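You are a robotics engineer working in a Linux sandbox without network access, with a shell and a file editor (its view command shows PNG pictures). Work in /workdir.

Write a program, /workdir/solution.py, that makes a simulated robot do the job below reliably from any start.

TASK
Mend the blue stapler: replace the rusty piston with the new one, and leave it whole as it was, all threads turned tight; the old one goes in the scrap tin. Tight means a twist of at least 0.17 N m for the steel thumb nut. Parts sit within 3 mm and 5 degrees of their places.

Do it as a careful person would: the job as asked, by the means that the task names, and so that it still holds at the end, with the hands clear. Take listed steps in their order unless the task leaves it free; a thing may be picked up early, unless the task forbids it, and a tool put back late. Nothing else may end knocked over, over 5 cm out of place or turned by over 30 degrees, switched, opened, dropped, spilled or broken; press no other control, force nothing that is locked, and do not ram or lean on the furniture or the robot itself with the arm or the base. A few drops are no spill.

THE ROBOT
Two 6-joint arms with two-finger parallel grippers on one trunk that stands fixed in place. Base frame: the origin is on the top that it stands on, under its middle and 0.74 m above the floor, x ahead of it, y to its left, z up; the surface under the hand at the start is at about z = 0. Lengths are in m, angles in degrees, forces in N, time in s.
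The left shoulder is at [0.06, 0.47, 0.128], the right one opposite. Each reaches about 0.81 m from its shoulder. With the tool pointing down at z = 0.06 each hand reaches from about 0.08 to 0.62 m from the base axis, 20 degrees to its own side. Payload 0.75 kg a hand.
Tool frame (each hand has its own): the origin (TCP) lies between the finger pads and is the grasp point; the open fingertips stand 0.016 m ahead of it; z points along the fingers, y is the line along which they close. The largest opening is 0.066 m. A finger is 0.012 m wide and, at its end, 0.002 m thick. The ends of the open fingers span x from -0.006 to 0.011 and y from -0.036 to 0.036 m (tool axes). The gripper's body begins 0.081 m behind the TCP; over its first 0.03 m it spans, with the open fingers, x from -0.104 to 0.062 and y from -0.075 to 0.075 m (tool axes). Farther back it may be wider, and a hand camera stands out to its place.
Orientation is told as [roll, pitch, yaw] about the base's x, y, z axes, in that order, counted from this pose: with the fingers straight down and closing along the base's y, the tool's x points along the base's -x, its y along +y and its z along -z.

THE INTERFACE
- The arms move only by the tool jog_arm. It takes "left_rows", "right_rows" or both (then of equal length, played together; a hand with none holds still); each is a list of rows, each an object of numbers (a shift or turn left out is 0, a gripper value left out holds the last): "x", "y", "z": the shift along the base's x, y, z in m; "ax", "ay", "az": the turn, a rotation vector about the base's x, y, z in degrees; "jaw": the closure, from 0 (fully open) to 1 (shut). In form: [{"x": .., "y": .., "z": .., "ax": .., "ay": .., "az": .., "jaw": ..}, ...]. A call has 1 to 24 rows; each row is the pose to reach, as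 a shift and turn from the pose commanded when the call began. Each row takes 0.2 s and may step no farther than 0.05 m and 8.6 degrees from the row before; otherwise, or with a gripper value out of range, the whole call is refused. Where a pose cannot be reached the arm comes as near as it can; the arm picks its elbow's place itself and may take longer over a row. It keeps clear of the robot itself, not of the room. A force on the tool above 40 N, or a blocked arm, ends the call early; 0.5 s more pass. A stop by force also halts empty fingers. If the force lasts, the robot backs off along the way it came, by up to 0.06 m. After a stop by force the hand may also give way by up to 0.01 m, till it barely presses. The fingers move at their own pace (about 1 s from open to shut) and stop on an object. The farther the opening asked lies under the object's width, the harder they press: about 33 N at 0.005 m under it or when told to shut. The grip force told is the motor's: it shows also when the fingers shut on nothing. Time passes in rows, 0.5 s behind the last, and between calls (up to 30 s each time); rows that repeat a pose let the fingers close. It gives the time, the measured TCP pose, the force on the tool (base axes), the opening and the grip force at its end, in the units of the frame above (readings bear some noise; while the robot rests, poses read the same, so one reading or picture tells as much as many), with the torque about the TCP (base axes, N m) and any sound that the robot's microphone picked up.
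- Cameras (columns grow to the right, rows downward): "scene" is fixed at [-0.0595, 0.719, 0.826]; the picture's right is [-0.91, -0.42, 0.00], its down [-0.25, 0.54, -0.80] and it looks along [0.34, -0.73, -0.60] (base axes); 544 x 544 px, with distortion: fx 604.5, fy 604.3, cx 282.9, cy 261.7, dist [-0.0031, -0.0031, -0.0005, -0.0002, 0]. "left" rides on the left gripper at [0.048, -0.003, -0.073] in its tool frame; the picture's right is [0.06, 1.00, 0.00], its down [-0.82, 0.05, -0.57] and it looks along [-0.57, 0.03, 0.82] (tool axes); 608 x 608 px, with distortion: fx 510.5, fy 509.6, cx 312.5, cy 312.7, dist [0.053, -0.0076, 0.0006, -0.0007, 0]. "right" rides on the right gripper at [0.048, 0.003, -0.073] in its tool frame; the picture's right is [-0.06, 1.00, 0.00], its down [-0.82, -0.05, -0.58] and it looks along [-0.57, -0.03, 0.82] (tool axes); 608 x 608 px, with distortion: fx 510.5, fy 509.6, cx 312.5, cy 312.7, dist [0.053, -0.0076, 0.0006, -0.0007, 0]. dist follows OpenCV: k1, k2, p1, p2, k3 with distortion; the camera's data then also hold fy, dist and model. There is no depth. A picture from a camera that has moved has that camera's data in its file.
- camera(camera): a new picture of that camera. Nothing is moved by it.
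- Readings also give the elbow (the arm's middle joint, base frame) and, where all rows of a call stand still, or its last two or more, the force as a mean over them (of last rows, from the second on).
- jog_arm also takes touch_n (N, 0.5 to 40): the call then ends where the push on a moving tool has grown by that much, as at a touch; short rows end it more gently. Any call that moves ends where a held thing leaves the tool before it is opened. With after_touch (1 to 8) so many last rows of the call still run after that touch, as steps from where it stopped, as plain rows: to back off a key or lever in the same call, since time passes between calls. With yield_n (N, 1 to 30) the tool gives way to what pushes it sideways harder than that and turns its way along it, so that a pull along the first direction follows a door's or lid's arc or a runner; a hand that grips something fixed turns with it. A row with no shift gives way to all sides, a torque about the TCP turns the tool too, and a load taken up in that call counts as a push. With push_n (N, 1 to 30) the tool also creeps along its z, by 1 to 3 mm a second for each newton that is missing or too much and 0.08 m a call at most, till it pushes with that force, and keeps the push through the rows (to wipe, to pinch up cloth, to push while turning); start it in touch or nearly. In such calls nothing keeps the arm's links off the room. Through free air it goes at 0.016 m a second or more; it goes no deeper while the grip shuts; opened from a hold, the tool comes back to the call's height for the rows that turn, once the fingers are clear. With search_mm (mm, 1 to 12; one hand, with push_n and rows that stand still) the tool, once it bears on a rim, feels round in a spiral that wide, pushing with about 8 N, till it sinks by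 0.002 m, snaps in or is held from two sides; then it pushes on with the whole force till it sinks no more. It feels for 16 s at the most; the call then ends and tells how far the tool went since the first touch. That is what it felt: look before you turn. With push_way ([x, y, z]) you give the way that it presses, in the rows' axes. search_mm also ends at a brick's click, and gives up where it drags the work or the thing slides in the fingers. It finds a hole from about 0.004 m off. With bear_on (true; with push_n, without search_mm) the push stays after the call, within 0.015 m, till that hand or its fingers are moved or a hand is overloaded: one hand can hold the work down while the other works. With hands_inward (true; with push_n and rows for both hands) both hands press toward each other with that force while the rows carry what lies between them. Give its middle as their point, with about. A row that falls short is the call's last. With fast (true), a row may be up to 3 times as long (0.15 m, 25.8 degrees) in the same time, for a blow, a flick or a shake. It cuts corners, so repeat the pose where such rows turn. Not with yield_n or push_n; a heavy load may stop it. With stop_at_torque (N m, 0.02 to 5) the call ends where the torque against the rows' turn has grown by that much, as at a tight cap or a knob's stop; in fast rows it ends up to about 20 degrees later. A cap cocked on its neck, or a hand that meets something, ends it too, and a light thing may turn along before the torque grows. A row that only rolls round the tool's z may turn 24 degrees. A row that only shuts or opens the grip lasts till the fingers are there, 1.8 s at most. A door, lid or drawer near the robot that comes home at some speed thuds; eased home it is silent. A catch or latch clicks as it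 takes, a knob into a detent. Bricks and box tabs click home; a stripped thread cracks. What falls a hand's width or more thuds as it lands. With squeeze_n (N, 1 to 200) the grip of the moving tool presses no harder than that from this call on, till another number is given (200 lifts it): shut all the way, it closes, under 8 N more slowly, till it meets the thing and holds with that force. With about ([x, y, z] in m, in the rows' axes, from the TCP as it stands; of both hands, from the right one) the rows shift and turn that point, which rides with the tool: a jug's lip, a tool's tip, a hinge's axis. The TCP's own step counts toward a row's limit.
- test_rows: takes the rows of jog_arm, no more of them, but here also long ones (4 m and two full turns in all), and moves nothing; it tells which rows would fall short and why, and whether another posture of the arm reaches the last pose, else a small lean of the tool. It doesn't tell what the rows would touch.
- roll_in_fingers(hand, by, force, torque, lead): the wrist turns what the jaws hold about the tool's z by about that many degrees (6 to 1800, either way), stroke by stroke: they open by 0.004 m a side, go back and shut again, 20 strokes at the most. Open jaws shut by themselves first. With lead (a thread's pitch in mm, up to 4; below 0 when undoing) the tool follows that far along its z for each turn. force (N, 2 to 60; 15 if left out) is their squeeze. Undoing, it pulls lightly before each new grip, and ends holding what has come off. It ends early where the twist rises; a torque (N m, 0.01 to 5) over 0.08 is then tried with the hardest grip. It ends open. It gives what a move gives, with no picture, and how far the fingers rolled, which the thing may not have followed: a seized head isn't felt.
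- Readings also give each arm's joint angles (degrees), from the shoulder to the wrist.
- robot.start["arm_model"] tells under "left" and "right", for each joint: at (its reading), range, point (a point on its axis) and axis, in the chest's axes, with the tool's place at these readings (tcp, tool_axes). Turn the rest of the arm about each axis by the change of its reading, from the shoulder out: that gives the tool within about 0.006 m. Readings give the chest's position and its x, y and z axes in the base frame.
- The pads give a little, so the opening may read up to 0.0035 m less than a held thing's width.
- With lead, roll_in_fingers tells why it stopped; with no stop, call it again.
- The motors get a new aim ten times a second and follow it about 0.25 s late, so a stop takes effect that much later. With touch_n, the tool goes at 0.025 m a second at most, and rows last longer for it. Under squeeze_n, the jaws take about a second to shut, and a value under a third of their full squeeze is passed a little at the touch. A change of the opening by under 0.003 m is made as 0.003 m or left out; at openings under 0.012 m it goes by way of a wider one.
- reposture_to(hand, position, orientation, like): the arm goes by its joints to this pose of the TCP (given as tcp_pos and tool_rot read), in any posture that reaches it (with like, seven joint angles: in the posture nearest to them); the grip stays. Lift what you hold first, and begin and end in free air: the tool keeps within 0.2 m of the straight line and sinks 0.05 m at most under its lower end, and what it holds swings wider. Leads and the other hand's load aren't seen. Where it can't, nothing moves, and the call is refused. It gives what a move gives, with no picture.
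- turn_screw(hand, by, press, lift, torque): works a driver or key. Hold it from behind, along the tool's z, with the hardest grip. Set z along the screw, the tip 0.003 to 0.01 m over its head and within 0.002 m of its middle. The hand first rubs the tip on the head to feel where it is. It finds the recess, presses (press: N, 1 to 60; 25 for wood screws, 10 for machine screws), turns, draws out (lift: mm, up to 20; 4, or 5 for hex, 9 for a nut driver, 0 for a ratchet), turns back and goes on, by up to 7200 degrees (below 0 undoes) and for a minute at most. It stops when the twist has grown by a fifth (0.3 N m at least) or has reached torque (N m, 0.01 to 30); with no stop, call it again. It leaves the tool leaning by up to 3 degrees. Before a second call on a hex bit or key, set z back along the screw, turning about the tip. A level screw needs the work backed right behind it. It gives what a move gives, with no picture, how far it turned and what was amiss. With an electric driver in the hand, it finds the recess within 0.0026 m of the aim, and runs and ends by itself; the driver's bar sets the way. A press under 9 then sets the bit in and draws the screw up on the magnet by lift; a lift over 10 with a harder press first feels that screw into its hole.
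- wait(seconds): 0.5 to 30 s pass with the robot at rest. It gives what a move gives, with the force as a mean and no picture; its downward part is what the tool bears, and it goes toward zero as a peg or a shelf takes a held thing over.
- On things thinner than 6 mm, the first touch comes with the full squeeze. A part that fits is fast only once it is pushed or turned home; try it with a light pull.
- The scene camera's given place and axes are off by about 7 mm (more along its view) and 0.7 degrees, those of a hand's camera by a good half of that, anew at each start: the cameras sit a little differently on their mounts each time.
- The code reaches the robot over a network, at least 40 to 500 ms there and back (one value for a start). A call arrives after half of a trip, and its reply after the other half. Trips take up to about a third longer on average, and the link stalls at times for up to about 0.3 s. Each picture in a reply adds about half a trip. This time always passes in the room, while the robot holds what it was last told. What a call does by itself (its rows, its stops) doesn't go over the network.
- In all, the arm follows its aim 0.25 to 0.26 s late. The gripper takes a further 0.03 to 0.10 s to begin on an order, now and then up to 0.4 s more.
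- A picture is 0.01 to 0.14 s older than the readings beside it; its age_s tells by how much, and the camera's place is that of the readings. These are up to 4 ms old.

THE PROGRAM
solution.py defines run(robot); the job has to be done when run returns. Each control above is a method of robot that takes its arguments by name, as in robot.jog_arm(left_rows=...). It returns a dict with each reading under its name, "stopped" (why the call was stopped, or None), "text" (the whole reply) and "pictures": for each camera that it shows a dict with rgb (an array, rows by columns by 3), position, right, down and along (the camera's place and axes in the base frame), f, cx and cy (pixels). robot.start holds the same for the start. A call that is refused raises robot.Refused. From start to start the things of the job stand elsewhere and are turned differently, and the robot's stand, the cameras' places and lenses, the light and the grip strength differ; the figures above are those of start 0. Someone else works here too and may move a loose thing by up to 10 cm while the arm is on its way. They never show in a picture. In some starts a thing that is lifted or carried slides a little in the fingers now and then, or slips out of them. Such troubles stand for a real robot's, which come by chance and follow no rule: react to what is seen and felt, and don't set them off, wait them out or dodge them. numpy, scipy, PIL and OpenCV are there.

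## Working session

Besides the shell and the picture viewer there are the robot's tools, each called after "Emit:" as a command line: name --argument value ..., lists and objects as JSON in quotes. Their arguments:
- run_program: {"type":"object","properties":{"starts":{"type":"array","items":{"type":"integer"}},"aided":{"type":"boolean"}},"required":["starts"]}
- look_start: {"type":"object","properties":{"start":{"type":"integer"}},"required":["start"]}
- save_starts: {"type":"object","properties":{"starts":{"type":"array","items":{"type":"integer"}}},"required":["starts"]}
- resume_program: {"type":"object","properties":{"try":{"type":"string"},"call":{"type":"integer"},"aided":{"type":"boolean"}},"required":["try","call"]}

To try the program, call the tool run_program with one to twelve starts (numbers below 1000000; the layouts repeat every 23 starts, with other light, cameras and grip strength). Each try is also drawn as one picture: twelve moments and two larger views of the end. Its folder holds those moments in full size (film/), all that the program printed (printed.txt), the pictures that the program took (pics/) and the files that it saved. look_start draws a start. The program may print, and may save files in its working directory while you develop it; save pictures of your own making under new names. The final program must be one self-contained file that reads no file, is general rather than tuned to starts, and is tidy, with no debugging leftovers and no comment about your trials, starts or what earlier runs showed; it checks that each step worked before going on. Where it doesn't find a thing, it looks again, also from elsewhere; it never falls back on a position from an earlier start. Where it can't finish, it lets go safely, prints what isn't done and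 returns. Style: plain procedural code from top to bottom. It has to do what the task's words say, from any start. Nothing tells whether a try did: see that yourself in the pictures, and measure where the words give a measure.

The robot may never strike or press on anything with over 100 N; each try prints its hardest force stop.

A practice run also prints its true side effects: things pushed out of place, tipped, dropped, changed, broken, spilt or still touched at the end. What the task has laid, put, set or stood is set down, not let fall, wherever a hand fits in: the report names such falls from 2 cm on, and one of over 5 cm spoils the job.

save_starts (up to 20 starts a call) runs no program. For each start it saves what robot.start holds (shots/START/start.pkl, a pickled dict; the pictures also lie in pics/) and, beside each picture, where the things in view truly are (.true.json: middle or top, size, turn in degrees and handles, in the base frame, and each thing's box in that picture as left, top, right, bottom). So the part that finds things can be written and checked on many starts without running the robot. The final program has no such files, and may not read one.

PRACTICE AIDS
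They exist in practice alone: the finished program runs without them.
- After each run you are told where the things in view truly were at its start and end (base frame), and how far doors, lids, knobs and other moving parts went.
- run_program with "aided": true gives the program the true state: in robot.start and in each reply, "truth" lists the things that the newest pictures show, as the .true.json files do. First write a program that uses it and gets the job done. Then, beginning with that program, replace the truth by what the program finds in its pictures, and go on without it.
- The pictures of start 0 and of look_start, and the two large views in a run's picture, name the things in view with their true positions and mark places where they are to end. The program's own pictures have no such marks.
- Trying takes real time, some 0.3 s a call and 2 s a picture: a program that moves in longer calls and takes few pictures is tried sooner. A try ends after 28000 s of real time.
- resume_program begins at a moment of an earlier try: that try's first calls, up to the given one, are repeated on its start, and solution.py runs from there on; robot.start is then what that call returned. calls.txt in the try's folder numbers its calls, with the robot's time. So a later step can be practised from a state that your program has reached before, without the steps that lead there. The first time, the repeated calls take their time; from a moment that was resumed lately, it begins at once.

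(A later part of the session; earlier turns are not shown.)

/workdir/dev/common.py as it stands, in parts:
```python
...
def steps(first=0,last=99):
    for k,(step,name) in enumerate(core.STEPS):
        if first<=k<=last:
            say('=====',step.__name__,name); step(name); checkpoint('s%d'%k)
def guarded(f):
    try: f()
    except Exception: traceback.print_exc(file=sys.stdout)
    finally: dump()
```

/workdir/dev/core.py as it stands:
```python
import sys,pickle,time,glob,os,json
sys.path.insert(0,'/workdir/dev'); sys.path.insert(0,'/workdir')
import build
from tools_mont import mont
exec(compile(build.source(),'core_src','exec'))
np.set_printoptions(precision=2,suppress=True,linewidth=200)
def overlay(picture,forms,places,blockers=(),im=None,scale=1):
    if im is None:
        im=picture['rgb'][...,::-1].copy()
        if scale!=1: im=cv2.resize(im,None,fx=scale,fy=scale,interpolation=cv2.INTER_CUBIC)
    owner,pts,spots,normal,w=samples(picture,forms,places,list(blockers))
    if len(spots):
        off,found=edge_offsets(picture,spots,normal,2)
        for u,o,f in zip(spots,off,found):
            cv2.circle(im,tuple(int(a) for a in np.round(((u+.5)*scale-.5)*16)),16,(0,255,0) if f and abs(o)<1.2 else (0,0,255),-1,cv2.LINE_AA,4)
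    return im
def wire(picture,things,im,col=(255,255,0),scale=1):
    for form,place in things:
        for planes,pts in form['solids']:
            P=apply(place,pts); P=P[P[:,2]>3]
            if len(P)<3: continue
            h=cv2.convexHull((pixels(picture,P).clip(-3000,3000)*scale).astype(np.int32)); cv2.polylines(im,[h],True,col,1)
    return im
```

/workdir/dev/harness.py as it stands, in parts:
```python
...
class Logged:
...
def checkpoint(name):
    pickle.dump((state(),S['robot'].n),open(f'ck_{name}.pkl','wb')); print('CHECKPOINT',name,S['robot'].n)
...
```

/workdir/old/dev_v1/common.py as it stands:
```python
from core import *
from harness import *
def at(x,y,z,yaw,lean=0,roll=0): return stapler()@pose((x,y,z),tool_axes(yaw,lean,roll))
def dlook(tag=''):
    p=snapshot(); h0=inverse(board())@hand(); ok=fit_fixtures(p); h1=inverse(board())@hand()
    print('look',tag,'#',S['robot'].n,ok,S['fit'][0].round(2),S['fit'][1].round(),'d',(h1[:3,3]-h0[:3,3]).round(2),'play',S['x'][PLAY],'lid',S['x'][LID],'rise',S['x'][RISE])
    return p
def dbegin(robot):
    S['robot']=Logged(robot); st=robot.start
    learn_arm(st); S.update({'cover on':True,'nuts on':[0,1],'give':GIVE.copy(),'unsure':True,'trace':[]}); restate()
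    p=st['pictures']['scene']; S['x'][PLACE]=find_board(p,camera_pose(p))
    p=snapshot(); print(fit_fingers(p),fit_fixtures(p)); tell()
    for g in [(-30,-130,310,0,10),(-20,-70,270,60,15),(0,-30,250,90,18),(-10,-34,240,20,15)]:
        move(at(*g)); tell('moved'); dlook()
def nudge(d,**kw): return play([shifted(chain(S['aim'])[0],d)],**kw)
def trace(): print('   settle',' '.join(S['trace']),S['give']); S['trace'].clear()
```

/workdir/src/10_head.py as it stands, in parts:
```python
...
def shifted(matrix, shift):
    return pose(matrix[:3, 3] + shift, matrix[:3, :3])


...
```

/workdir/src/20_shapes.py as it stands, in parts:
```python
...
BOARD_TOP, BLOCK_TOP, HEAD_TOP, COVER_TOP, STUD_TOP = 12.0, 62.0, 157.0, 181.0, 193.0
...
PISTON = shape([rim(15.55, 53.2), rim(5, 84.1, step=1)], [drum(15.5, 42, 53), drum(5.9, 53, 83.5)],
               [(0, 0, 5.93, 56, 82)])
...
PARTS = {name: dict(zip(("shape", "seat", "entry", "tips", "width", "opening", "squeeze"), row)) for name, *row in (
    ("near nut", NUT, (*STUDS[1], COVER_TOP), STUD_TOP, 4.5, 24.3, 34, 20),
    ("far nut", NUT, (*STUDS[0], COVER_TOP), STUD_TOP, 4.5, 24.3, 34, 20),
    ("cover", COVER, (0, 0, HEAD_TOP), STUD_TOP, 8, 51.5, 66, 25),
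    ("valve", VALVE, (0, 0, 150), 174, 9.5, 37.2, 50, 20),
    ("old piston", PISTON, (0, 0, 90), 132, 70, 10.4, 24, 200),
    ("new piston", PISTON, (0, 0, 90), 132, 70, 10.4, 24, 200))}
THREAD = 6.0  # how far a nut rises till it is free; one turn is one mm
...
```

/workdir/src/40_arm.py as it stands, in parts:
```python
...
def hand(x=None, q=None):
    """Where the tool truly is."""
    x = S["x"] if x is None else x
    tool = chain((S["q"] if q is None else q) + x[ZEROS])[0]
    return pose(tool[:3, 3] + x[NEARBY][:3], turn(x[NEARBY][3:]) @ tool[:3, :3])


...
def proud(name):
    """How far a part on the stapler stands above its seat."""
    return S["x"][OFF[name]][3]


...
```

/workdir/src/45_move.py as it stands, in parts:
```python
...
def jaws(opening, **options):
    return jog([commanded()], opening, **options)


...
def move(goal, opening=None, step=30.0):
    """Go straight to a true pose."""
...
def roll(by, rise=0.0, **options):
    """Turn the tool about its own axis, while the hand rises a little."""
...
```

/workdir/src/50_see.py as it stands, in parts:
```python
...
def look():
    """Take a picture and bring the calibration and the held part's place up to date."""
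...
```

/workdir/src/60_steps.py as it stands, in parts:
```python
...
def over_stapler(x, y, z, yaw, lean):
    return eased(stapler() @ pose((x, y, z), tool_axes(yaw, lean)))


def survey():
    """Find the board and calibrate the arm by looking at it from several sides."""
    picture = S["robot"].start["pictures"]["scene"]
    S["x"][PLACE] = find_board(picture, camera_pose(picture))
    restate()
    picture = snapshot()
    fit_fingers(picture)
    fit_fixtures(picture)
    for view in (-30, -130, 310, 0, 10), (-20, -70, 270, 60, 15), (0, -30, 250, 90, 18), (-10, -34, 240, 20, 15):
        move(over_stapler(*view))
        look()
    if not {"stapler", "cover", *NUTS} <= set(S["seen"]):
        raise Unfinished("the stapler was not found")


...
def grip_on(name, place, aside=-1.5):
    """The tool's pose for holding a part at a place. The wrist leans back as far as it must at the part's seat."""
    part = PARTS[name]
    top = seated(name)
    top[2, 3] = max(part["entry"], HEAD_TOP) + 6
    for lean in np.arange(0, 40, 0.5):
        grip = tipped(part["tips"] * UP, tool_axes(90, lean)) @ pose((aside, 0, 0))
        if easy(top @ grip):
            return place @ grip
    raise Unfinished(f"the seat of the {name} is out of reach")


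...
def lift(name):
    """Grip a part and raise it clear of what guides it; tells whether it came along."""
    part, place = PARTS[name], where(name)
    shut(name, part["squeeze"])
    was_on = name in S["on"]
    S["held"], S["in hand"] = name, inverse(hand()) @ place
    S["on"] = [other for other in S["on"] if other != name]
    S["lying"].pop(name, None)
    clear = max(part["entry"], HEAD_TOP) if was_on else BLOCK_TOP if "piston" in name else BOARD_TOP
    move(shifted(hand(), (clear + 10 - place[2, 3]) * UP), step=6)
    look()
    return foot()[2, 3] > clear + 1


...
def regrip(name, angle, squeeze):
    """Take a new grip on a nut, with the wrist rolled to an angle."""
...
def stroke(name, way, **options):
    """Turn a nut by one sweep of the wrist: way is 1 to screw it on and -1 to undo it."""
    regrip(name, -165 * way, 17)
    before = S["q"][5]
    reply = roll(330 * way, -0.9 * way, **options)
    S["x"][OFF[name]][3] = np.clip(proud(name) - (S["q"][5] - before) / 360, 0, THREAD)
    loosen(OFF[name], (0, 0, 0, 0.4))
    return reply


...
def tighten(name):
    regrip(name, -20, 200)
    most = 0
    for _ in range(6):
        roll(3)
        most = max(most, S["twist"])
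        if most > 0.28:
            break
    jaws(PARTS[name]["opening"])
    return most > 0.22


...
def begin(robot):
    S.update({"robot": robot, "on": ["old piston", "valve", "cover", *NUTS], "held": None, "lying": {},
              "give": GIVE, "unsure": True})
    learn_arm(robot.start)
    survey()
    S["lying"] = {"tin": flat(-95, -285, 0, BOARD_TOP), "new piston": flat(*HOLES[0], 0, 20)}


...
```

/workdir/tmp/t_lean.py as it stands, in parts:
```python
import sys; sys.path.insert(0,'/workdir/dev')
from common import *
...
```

```bash
cd /workdir; cut -c1-110 runs/023_start0/printed.txt | grep -v ' fit \|^left_\|^chest' | head -125 | paste -sd'|' | sed 's/|      / ; /g' | tr '|' '\n' | sed 's/tips \[[^]]*\] lean \[[^]]*\]//; s/F \[[^;]*//'
```

```text
#641 t839  > come_to far nut 0
#655 t853   settled in 7 err [-0.5 -0.3  0.1] give [-0.1 -1.2 -0.8  0.1  0.3 -0. ]
#655 t853  < come_to far nut 0   w 33.8 
#659 t857  settled in 1 err [ 0.2 -0.5  1.5] give [-0.1 -0.9 -0.9  0.1  0.4 -0. ]
#660 t858  shut far nut 200   w 23.7 ; T [(0.004, 70.0), (-0.064, -22.0)]
#662 t859  roll 3 q6 -17.8 lead 1.19 twist 0.23  w 23.7 ; rest [0.18, 0.16] lead 0.78 ; T [(0.004, 68.0), (-0.064, -22.0)]
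#666 t862  roll 3 q6 -15.1 lead 1.49 twist 0.30  w 23.7 ; rest [0.22, 0.15] lead 1.01 ; T [(0.004, 65.0), (-0.064, -22.0)]
#670 t865  roll 3 q6 -11.9 lead 1.31 twist 0.32  w 23.7 ; rest [0.21, 0.16] lead 0.71 ; T [(0.004, 63.0), (-0.064, -22.0)]
#674 t868  roll 3 q6 -9.3 lead 1.71 twist 0.33  w 23.7 ; rest [0.26, 0.22] lead 1.12 ; T [(0.004, 60.0), (-0.064, -22.0)]
#678 t872  roll 3 q6 -5.9 lead 1.32 twist 0.32  w 23.9 ; rest [0.26, 0.17] lead 0.93 ; T [(0.004, 60.0), (-0.064, -22.0)]
#685 t877  settled in 0 err [ 0.3 -0.  -1.8] give [-0.1 -0.9 -0.9  0.1  0.4 -0. ]
#686 t879  shut far nut 200   w 23.4 ; T [(0.004, 60.0), (-0.064, -22.0)]
#688 t880  roll 3 q6 -17.7 lead 0.86 twist 0.17  w 23.4 ; rest [0.14, 0.11] lead 0.58 ; T [(0.004, 60.0), (-0.064, -22.0)]
#692 t883  roll 3 q6 -14.7 lead 0.89 twist 0.24  w 23.4 ; rest [0.17, 0.19] lead 0.58 ; T [(0.004, 59.0), (-0.064, -22.0)]
#696 t886  roll 3 q6 -12.2 lead 1.39 twist 0.31  w 23.4 ; rest [0.22, 0.17] lead 0.88 ; T [(0.004, 59.0), (-0.064, -22.0)]
#700 t889  roll 3 q6 -9.4 lead 1.59 twist 0.35  w 23.4 ; rest [0.31, 0.23] lead 0.90 ; T [(0.004, 58.0), (-0.064, -22.0)]
#704 t892  roll 3 q6 -6.5 lead 1.60 twist 0.47  w 23.4 ; rest [0.33, 0.21] lead 0.89 ; T [(0.004, 56.0), (-0.064, -22.0)]
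#715 t903  settled in 4 err [0.8 0.2 1.6] give [ 0.  -1.5 -0.6  0.1  0.1  0.1]
#716 t904  shut far nut 200   w 23.4 ; T [(0.004, 56.0), (-0.064, -22.0)]
#718 t905  roll -3 q6 17.3 lead -0.72 twist -0.19  w 23.4 ; rest [-0.13, -0.1] lead -0.32 ; T [(0.004, 56.0), (-0.064, -22.0)]
#722 t908  roll -3 q6 14.8 lead -1.21 twist -0.20  w 23.4 ; rest [-0.19, -0.13] lead -0.71 ; T [(0.004, 57.0), (-0.064, -22.0)]
#726 t911  roll -3 q6 12.1 lead -1.54 twist -0.28  w 23.4 ; rest [-0.2, -0.13] lead -0.85 ; T [(0.004, 57.0), (-0.064, -22.0)]
#730 t914  roll -3 q6 9.1 lead -1.55 twist -0.31  w 23.4 ; rest [-0.24, -0.16] lead -0.92 ; T [(0.004, 60.0), (-0.064, -22.0)]
#734 t918  roll -3 q6 6.1 lead -1.54 twist -0.30  w 23.4 ; rest [-0.2, -0.21] lead -0.75 ; T [(0.004, 62.0), (-0.064, -22.0)]
#738 t921  roll -3 q6 2.8 lead -1.24 twist -0.23  w 23.4 ; rest [-0.22, -0.16] lead -0.74 ; T [(0.004, 65.0), (-0.064, -22.0)]
#742 t924  roll -3 q6 -0.4 lead -1.03 twist -0.23  w 23.4 ; rest [-0.16, -0.13] lead -0.63 ; T [(0.004, 68.0), (-0.064, -22.0)] ; T [(0.004, 68.0), (-0.064, -22.0)]
clock: 936.6
right_tcp_pos: [0.3192, 0.0011, 0.2021]
right_tool_rot: [3.7, 0.6, -27.2]
right_force: [0.1, -0.5, -0.2]
right_mean force: [-0.43, -0.59, -0.57]
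right_ft_torque: [-0.01, -0.05, 0.02]
right_width: 0.0385
right_gripper_force: 0.1
right_joint angles: [60.9, 39.1, 0.0, 35.7, 0.8, 101.5, 88.2]
right_elbow: [0.175, -0.2638, 0.3229]
fingers rolled: 90.0
strokes: 2 ; T [(0.004, 68.0), (-0.064, -22.0)]
#757 t945  settled in 4 err [-0.   0.3  2. ] give [ 0.1 -1.5 -0.2 -0.1 -0.1  0.1]
#758 t946  shut far nut 200   w 23.7 ; T [(0.004, 68.0), (-0.064, -22.0)]
#760 t947  roll 3 q6 -17.9 lead 1.25 twist 0.26  w 23.7 ; rest [0.19, 0.17] lead 0.76 ; T [(0.004, 65.0), (-0.064, -22.0)]
#764 t950  roll 3 q6 -15.1 lead 1.45 twist 0.31  w 23.7 ; rest [0.25, 0.17] lead 0.96 ; T [(0.004, 63.0), (-0.064, -22.0)]
#768 t953  roll 3 q6 -12.4 lead 1.75 twist 0.34  w 23.7 ; rest [0.25, 0.26] lead 1.07 ; T [(0.004, 61.0), (-0.064, -22.0)]
#774 t959  > come_to near nut 0
#783 t969   settled in 1 err [-0.2  0.6 -1. ] give [ 0.1 -1.6 -0.2 -0.1 -0.1  0. ]
#783 t969  < come_to near nut 0   w 33.5 
#786 t971  settled in 0 err [0.  0.7 0.1] give [ 0.1 -1.6 -0.2 -0.1 -0.1  0. ]
#787 t972  shut near nut 200   w 23.4 ; T [(0.004, 61.0), (-0.064, -22.0)]
#789 t974  roll -3 q6 17.9 lead -1.04 twist -0.23  w 23.4 ; rest [-0.15, -0.12] lead -0.64 ; T [(0.004, 61.0), (-0.064, -20.0)]
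#793 t977  roll -3 q6 14.8 lead -0.92 twist -0.19  w 23.4 ; rest [-0.15, -0.11] lead -0.52 ; T [(0.004, 61.0), (-0.064, -17.0)]
#797 t980  roll -3 q6 11.7 lead -0.83 twist -0.18  w 23.4 ; rest [-0.1, -0.09] lead -0.53 ; T [(0.004, 61.0), (-0.064, -14.0)]
#801 t983  roll -3 q6 8.4 lead -0.55 twist -0.11  w 23.4 ; rest [-0.05, -0.09] lead -0.35 ; T [(0.004, 61.0), (-0.064, -11.0)]
#805 t986  roll -3 q6 5.4 lead -0.46 twist -0.04  w 23.4 ; rest [-0.03, -0.04] lead -0.26 ; T [(0.004, 61.0), (-0.064, -8.0)]
#809 t989  roll -3 q6 2.2 lead -0.27 twist -0.00  w 23.4 ; rest [-0.02, -0.02] lead 0.03 ; T [(0.004, 61.0), (-0.064, -4.0)]
```

```bash
cd /workdir; cat > dev/ed.py <<'EOF'
def sub(path, old, new):
    path=path if path.startswith('/') else '/workdir/'+path
    s=open(path).read(); assert s.count(old)==1,(path,old,s.count(old)); open(path,'w').write(s.replace(old,new))
EOF
python3 - <<'EOF'
import sys; sys.path.insert(0,'/workdir/dev')
from ed import sub
f='src/60_steps.py'
sub(f,'''    for lean in np.arange(0, 40, 0.5):
        grip''','''    for lean in np.arange(18 if name == "new piston" else 0, 40, 0.5):
        grip''')
sub(f,'''BLOCK_TOP if "piston" in name else BOARD_TOP
    move(shifted(hand(), (clear + 10 -''','''BLOCK_TOP if "piston" in name else BOARD_TOP
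    move(shifted(hand(), (clear + (10 if was_on else 20) -''')
sub(f,'''regrip(name, -165 * way, 17)''','''regrip(name, -165 * way, 200 if way < 0 and proud(name) < 0.4 else 17)''')
sub(f,'''    regrip(name, -20, 200)
    most = 0
    for _ in range(6):
        roll(3)
        most = max(most, S["twist"])
        if most > 0.28:
            break
    jaws(PARTS[name]["opening"])
    return most > 0.22
''','''    """Turn a nut in small steps with the hardest grip, till two steps in a row took enough twist."""
    held = 0
    for _ in range(4):
        regrip(name, -20, 200)
        twist = 0
        for _ in range(6):
            roll(3)
            held, twist = max(held, min(twist, S["twist"])), S["twist"]
            if held > 0.28:
                break
        jaws(PARTS[name]["opening"])
        if held > 0.28:
            break
    return held > 0.22
''')
sub('src/20_shapes.py','("new piston", PISTON, (0, 0, 90), 132, 70, 10.4, 24, 200)','("new piston", PISTON, (0, 0, 90), 132, 71.5, 10.4, 22, 200)')
EOF
cat > solution.py <<'EOF'
import sys; sys.path.insert(0,'/workdir/dev')
from common import *
def run(robot):
    def go():
        begin(Logged(robot)); checkpoint('begin'); steps()
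    guarded(go)
EOF
cp solution.py dev/full.py
```

```text
(no output)
```

Emit:
run_program --starts '[13,5]' --aided true

```text
start 13: the program ran to its end; ended at 19 s after 15 calls; force stops 0; side effects: none; picture: runs/024_start13/film.png
truly, at the start (base frame, m): new piston middle [0.41, -0.289, 0.062], turned -90.0 degrees; stapler head cover middle [0.37, -0.03, 0.169], turned -90.0 degrees; steel thumb nut middle [0.37, 0.004, 0.188], turned -90.0 degrees; steel thumb nut middle [0.37, -0.064, 0.188], turned -90.0 degrees; scrap tin top [0.275, -0.315, 0.016], turned -90.0 degrees; scrap tin middle [0.275, -0.315, 0.025], turned -90.0 degrees; clamped air stapler middle [0.37, -0.099, 0.103], turned -90.0 degrees; service board middle [0.35, -0.08, 0.031], turned -90.0 degrees; seat foam middle [0.53, 0.6, 0.032]; bare seat pad middle [0.53, 0.6, 0.008], turned -94.0 degrees
truly, at the end (base frame, m): stapler head cover middle [0.37, -0.03, 0.169], turned -90.0 degrees; steel thumb nut middle [0.37, 0.004, 0.188], turned -90.0 degrees; steel thumb nut middle [0.37, -0.064, 0.188], turned -90.0 degrees; scrap tin top [0.275, -0.315, 0.016], turned -90.0 degrees; clamped air stapler middle [0.37, -0.099, 0.103], turned -90.0 degrees; service board middle [0.35, -0.08, 0.031], turned -90.0 degrees; stapler leaflet middle [0.641, -0.103, 0.133], turned -90.0 degrees; scrap tin middle [0.275, -0.315, 0.025], turned -90.0 degrees; tape measure middle [0.557, 0.209, 0.033], turned -88.0 degrees; seat foam middle [0.53, 0.6, 0.032]; bare seat pad middle [0.53, 0.6, 0.008], turned -94.0 degrees
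#3 t3  fit board:0.98/133 stapl:0.73/29 OK play [0.1 0.  0. ] proud 0.0 -0.0 -0.0 0.0 -0.0
#6 t6  fit board:0.95/91 cover:0.85/24 near:0.96/19 OK play [-0.   0.1  0. ] proud 0.0 0.0 0.0 -0.0 -0.0
#9 t10  fit board:1.00/75 stapl:0.93/15 cover:0.88/64 near:0.98/34 farn:0.98/24 OK play [0.  0.2 0. ] proud 0.0 0.0 0.0 -0.0 0.0
#12 t14  fit board:0.99/80 stapl:0.86/7 cover:0.94/88 near:1.00/55 farn:1.00/30 OK play [ 0.   0.1 -0. ] proud 0.0 0.0 0.0 -0.0 0.0
#15 t18  fit board:1.00/13 stapl:1.00/1 cover:0.93/81 near:1.00/48 OK play [-0.   0.1 -0. ] proud 0.0 0.0 0.0 -0.0 0.0
Traceback (most recent call last):
  File "/workdir/dev/common.py", line 53, in guarded
    try: f()
         ~^^
  File "solution.py", line 5, in go
    begin(Logged(robot)); checkpoint('begin'); steps()
    ~~~~~^^^^^^^^^^^^^^^
  File "core_src", line 1033, in begin
  File "core_src", line 800, in survey
core.Unfinished: the stapler was not found

start 5: the program ran to its end; ended at 23 s after 15 calls; force stops 0; side effects: none; picture: runs/024_start5/film.png
truly, at the start (base frame, m): new piston middle [0.36, -0.289, 0.062], turned -90.0 degrees; stapler head cover middle [0.32, -0.03, 0.169], turned -90.0 degrees; steel thumb nut middle [0.32, 0.004, 0.188], turned -90.0 degrees; steel thumb nut middle [0.32, -0.064, 0.188], turned -90.0 degrees; scrap tin top [0.225, -0.315, 0.016], turned -90.0 degrees; scrap tin middle [0.225, -0.315, 0.025], turned -90.0 degrees; clamped air stapler middle [0.32, -0.099, 0.103], turned -90.0 degrees; seat foam middle [0.48, 0.6, 0.032]; service board middle [0.3, -0.08, 0.031], turned -90.0 degrees; bare seat pad middle [0.48, 0.6, 0.008], turned -94.0 degrees; staple strip middle [0.548, -0.342, 0.009], turned -85.0 degrees; staple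 strip middle [0.553, -0.368, 0.009], turned -88.0 degrees; staple box middle [0.549, -0.368, 0.014], turned -87.0 degrees; staple strip middle [0.558, -0.394, 0.009], turned -84.0 degrees; stapler leaflet middle [0.588, -0.083, 0.133], turned -93.0 degrees
truly, at the end (base frame, m): stapler head cover middle [0.32, -0.03, 0.169], turned -90.0 degrees; steel thumb nut middle [0.32, 0.004, 0.188], turned -90.0 degrees; steel thumb nut middle [0.32, -0.064, 0.188], turned -90.0 degrees; scrap tin top [0.225, -0.315, 0.016], turned -90.0 degrees; clamped air stapler middle [0.32, -0.099, 0.103], turned -90.0 degrees; service board middle [0.3, -0.08, 0.031], turned -90.0 degrees; stapler leaflet middle [0.588, -0.083, 0.133], turned -93.0 degrees; scrap tin middle [0.225, -0.315, 0.025], turned -90.0 degrees; seat foam middle [0.48, 0.6, 0.032]; tape measure middle [0.534, 0.194, 0.033], turned -107.0 degrees; bare seat pad middle [0.48, 0.6, 0.008], turned -94.0 degrees; staple strip middle [0.548, -0.342, 0.009], turned -85.0 degrees
#3 t3  fit board:0.98/127 stapl:0.68/19 OK play [ 0. -0.  0.] proud -0.0 -0.0 0.0 0.0 0.0
#6 t8  fit board:0.95/90 cover:0.83/24 near:0.97/23 OK play [-0.   0.1  0. ] proud 0.0 -0.0 0.0 -0.0 -0.0
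#9 t13  fit board:1.00/76 stapl:1.00/14 cover:0.90/63 near:0.98/33 farn:1.00/24 OK play [-0.   0.1  0. ] proud 0.0 0.0 0.0 -0.0 0.0
#12 t17  fit board:0.99/76 stapl:1.00/5 cover:1.00/75 near:1.00/54 farn:1.00/30 OK play [-0.  0.  0.] proud 0.0 0.0 0.0 -0.0 0.0
#15 t22  fit board:1.00/14 cover:0.85/79 near:1.00/47 OK play [-0.  0. -0.] proud 0.0 0.0 0.0 -0.0 0.0
Traceback (most recent call last):
  File "/workdir/dev/common.py", line 53, in guarded
    try: f()
         ~^^
  File "solution.py", line 5, in go
    begin(Logged(robot)); checkpoint('begin'); steps()
    ~~~~~^^^^^^^^^^^^^^^
  File "core_src", line 1033, in begin
  File "core_src", line 800, in survey
core.Unfinished: the stapler was not found
```

```bash
cd /workdir; python3 - <<'EOF'
import sys; sys.path.insert(0,'/workdir/dev')
from ed import sub
f='src/60_steps.py'
sub(f,'''    for view in (-30, -130, 310, 0, 10), (-20, -70, 270, 60, 15), (0, -30, 250, 90, 18), (-10, -34, 240, 20, 15):
        move(over_stapler(*view))
        look()
    if not {"stapler", "cover", *NUTS} <= set(S["seen"]):
''','''    missing = {"board", "cover", *NUTS}
    for view in (-30, -130, 310, 0, 10), (-20, -70, 270, 60, 15), (0, -30, 250, 90, 18), (-20, -34, 250, 20, 0):
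        move(over_stapler(*view))
        look()
        missing -= set(S["seen"])
    if missing:
''')
EOF
```

```text
(no output)
```

Emit:
run_program --starts '[13,5]' --aided true

```text
start 13: the program ran to its end; ended at 614 s after 442 calls; force stops 0; side effects: none; picture: runs/025_start13/film.png
truly, at the start (base frame, m): new piston middle [0.41, -0.289, 0.062], turned -90.0 degrees; stapler head cover middle [0.37, -0.03, 0.169], turned -90.0 degrees; steel thumb nut middle [0.37, 0.004, 0.188], turned -90.0 degrees; steel thumb nut middle [0.37, -0.064, 0.188], turned -90.0 degrees; scrap tin top [0.275, -0.315, 0.016], turned -90.0 degrees; scrap tin middle [0.275, -0.315, 0.025], turned -90.0 degrees; clamped air stapler middle [0.37, -0.099, 0.103], turned -90.0 degrees; service board middle [0.35, -0.08, 0.031], turned -90.0 degrees; seat foam middle [0.53, 0.6, 0.032]; bare seat pad middle [0.53, 0.6, 0.008], turned -94.0 degrees
truly, at the end (base frame, m): stapler head cover middle [0.369, -0.031, 0.169], turned -90.0 degrees; steel thumb nut middle [0.368, 0.003, 0.188], turned 59.0 degrees; steel thumb nut middle [0.286, -0.151, 0.019], turned 92.0 degrees; rusty piston middle [0.27, -0.301, 0.034], turned 125.0 degrees; scrap tin top [0.275, -0.315, 0.016], turned -90.0 degrees; clamped air stapler middle [0.369, -0.1, 0.103], turned -90.0 degrees; service board middle [0.35, -0.08, 0.031], turned -90.0 degrees; scrap tin middle [0.275, -0.315, 0.025], turned -90.0 degrees; stapler leaflet middle [0.641, -0.103, 0.133], turned -90.0 degrees; seat foam middle [0.53, 0.6, 0.032]; bare seat pad middle [0.53, 0.6, 0.008], turned -94.0 degrees
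t  tips [ -1.4  32.1 215.3] lean [6.3 9.6] w 33.6 F [1.3, 4.2, 3.1]
CHECKPOINT s8 427
#427 t595  ===== put_on near nut
#427 t595  > come_to near nut
#431 t601   fit board:0.95/43 stapl:0.50/16 OK play [-1.  -1.   0.3] proud 0.1 -0.5 -0.1 0.0
#431 t601   lying near nut True [-0.1  0.1 -0.   0. ] [1.] [51.] [ 249.3 -146.    12. ]
#434 t604   fit  FAILED play [-1.  -1.   0.3] proud 0.1 -0.5 -0.1 0.0
#434 t604   lying near nut True [ 0.2 -0.1 -0.   0.1] [1.] [62.] [ 249.5 -146.    12. ]
#437 t607   settled in 3 err [-0.7  0.6  1.4] give [ 0.  -1.1 -0.   0.  -0.2  0. ]
#437 t607  < come_to near nut  tips [-118.  -114.7   17.9] lean [-0.1  0.3] w 33.6 F [0.5, 0.5, 1.7]
#437 t607  > lift near nut
#438 t608   shut near nut 20  tips [-117.4 -115.5   16.6] lean [-0.   0.1] w 24.0 F [1.4, 0.3, 4.6]
#439 t610   moved foot [-118.6 -118.7   31.6] tilt [0.2 0.3] yaw -0.2 w 24.0 F [0.3, 0.8, -1.9]
#441 t612   fit board:1.00/14 stapl:1.00/2 FAILED play [-1.  -1.   0.3] proud 0.1 -0.5 -0.1 0.0
#441 t612   held near nut [(array([0. , 0. , 0.1, 0.1, 0.1, 0. ]), np.float64(1.0), 61)] foot [-118.4 -118.4   32. ] tilt [0.1 0.2] yaw -0.2 w 24.0 F [-0.1, 1.4, -2.5]
    T steel thumb nut [0.368, 0.003, 0.188] 59.0 0 [0.025, 0.025, 0.014]
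    T steel thumb nut [0.251, -0.15, 0.039] 92.0 0 [0.025, 0.025, 0.014]
#441 t612  < lift near nut True foot [-118.4 -118.4   32. ] tilt [0.1 0.2] yaw -0.2 w 24.0 F [-0.1, 1.4, -2.5]
#441 t612  > put_in near nut
   ! 442 jog_arm 613.6 ['stopped in row 5 (right hand): the held thing left the tool; the commanded pose is now the measured one']
Traceback (most recent call last):
  File "/workdir/dev/common.py", line 53, in guarded
    try: f()
         ~^^
  File "solution.py", line 5, in go
    begin(Logged(robot)); checkpoint('begin'); steps()
                                               ~~~~~^^
  File "/workdir/dev/common.py", line 51, in steps
    say('=====',step.__name__,name); step(name); checkpoint('s%d'%k)
                                     ~~~~^^^^^^
  File "core_src", line 1056, in put_on
  File "/workdir/dev/common.py", line 16, in g
    try: r=f(*a,**k)
           ~^^^^^^^^
  File "core_src", line 942, in put_in
  File "core_src", line 651, in travel
  File "/workdir/dev/common.py", line 16, in g
    try: r=f(*a,**k)
           ~^^^^^^^^
  File "core_src", line 578, in move
  File "core_src", line 544, in play
  File "core_src", line 537, in jog
  File "core_src", line 503, in note
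core.Astray: the near nut slipped out of the fingers

start 5: the program ran to its end; ended at 920 s after 561 calls; force stops 0; side effects: none; picture: runs/025_start5/film.png
truly, at the start (base frame, m): new piston middle [0.36, -0.289, 0.062], turned -90.0 degrees; stapler head cover middle [0.32, -0.03, 0.169], turned -90.0 degrees; steel thumb nut middle [0.32, 0.004, 0.188], turned -90.0 degrees; steel thumb nut middle [0.32, -0.064, 0.188], turned -90.0 degrees; scrap tin top [0.225, -0.315, 0.016], turned -90.0 degrees; scrap tin middle [0.225, -0.315, 0.025], turned -90.0 degrees; clamped air stapler middle [0.32, -0.099, 0.103], turned -90.0 degrees; seat foam middle [0.48, 0.6, 0.032]; service board middle [0.3, -0.08, 0.031], turned -90.0 degrees; bare seat pad middle [0.48, 0.6, 0.008], turned -94.0 degrees; staple strip middle [0.548, -0.342, 0.009], turned -85.0 degrees; staple strip middle [0.553, -0.368, 0.009], turned -88.0 degrees; staple box middle [0.549, -0.368, 0.014], turned -87.0 degrees; staple strip middle [0.558, -0.394, 0.009], turned -84.0 degrees; stapler leaflet middle [0.588, -0.083, 0.133], turned -93.0 degrees
truly, at the end (base frame, m): stapler head cover middle [0.318, -0.031, 0.169], turned -90.0 degrees; steel thumb nut middle [0.318, 0.003, 0.188], turned 80.0 degrees; steel thumb nut middle [0.319, -0.065, 0.188], turned -15.0 degrees; rusty piston middle [0.225, -0.304, 0.034], turned 116.0 degrees; scrap tin top [0.225, -0.315, 0.016], turned -90.0 degrees; clamped air stapler middle [0.319, -0.1, 0.103], turned -90.0 degrees; service board middle [0.3, -0.08, 0.031], turned -90.0 degrees; stapler leaflet middle [0.588, -0.083, 0.133], turned -93.0 degrees; scrap tin middle [0.225, -0.315, 0.025], turned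 -90.0 degrees; seat foam middle [0.48, 0.6, 0.032]; tape measure middle [0.534, 0.194, 0.033], turned -107.0 degrees; bare seat pad middle [0.48, 0.6, 0.008], turned -94.0 degrees; staple strip middle [0.548, -0.342, 0.009], turned -85.0 degrees; staple box middle [0.549, -0.368, 0.014], turned -87.0 degrees; staple strip middle [0.553, -0.368, 0.009], turned -88.0 degrees
4.7 lead 0.50 twist 0.04 tips [  0.2 -34.  186.7] lean [-0.4 -0.5] w 24.1 F [1.3, 2.6, 2.3]
#535 t878   fit board:0.97/54 stapl:1.00/22 cover:0.97/38 near:0.95/61 OK play [-0.6 -0.9  0.3] proud 0.2 -0.4 -0.0 0.1 1.4
#535 t878   settled in 0 err [ 0.6 -0.3 -0.2] give [-0.  -1.4 -0.5 -0.   0.1 -0. ]
#536 t881   shut near nut 17  tips [  0.5 -33.7 186.7] lean [-0.4 -0.6] w 23.8 F [-0.8, -0.9, 0.2]
#537 t885   roll 330 q6 164.5 lead 0.70 twist 0.05 tips [  0.  -33.9 185.9] lean [-0.4 -0.6] w 23.8 F [-1.7, -2.3, -0.6]
#541 t891   fit board:1.00/52 stapl:0.95/22 cover:1.00/37 near:0.93/61 OK play [-0.4 -1.   0.3] proud 0.2 -0.4 -0.0 0.1 0.6
#541 t891   settled in 0 err [ 0.5 -0.2  0.2] give [-0.  -1.4 -0.5 -0.   0.1 -0. ]
#542 t894   shut near nut 17  tips [ -0.3 -34.4 185.9] lean [-0.5 -0.8] w 23.8 F [-1.3, -2.4, -0.2]
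   ! 543 jog_arm 897.8 ['stopped in row 15 (right hand): the torque grew by the amount asked; the commanded pose is now the measured one']
#543 t898   roll 330 q6 149.0 lead 0.00 twist -0.13 tips [ -0.1 -32.6 186. ] lean [-0.2 -0.5] w 23.9 F [-0.7, 1.4, -0.3]
#543 t898   > tighten near nut
#548 t904    fit board:0.98/47 stapl:1.00/27 cover:0.84/49 farn:1.00/41 near:1.00/62 OK play [-1.2 -0.6  0.4] proud 0.2 -0.4 0.0 0.2 0.2
#549 t906    settled in 1 err [-0.5  0.8 -0.1] give [-0.  -1.5 -0.4 -0.1  0.1 -0. ]
#550 t908    shut near nut 200  tips [  0.1 -34.  185.6] lean [-0.2 -0.2] w 23.8 F [1.2, 0.9, 3.2]
#551 t909    roll 3 q6 -17.8 lead 0.82 twist 0.22 tips [ -0.1 -34.5 185.7] lean [-0.1 -0.4] w 23.8 F [-1.4, -3.7, -0.6]
#552 t910    roll 3 q6 -14.9 lead 0.92 twist 0.14 tips [  0.1 -34.  185.6] lean [-0.  -0.2] w 23.7 F [3.1, 2.3, 6.5]
#553 t911    roll 3 q6 -12.1 lead 1.12 twist 0.18 tips [  0.1 -33.9 185.6] lean [-0.  -0.2] w 23.7 F [0.9, 0.6, 0.1]
#554 t912    roll 3 q6 -9.3 lead 1.36 twist 0.21 tips [ -0.  -34.4 185.6] lean [-0.2 -0.3] w 23.5 F [-0.6, -2.2, 1.4]
#555 t913    roll 3 q6 -6.5 lead 1.54 twist 0.29 tips [ -0.1 -34.5 185.7] lean [-0.2 -0.4] w 23.4 F [-1.8, -4.0, -0.1]
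#556 t914    roll 3 q6 -3.6 lead 1.65 twist 0.31 tips [  0.1 -34.2 185.7] lean [-0.2 -0.4] w 23.5 F [2.4, 0.6, 6.8]
#557 t915   < tighten near nut True tips [  0.5 -33.9 185.5] lean [-0.1 -0.3] w 34.4 F [1.9, 2.0, 1.4]
#561 t919   fit board:1.00/54 stapl:0.97/30 cover:0.93/70 farn:1.00/9 near:1.00/54 OK play [-1.2 -0.6  0.3] proud 0.2 -0.4 0.0 0.2 0.2
#561 t919  < screw_on near nut  tips [ -0.1 -34.5 212.2] lean [0.2 0. ] w 34.4 F [-3.4, -5.1, -3.5]
CHECKPOINT s9 561
```

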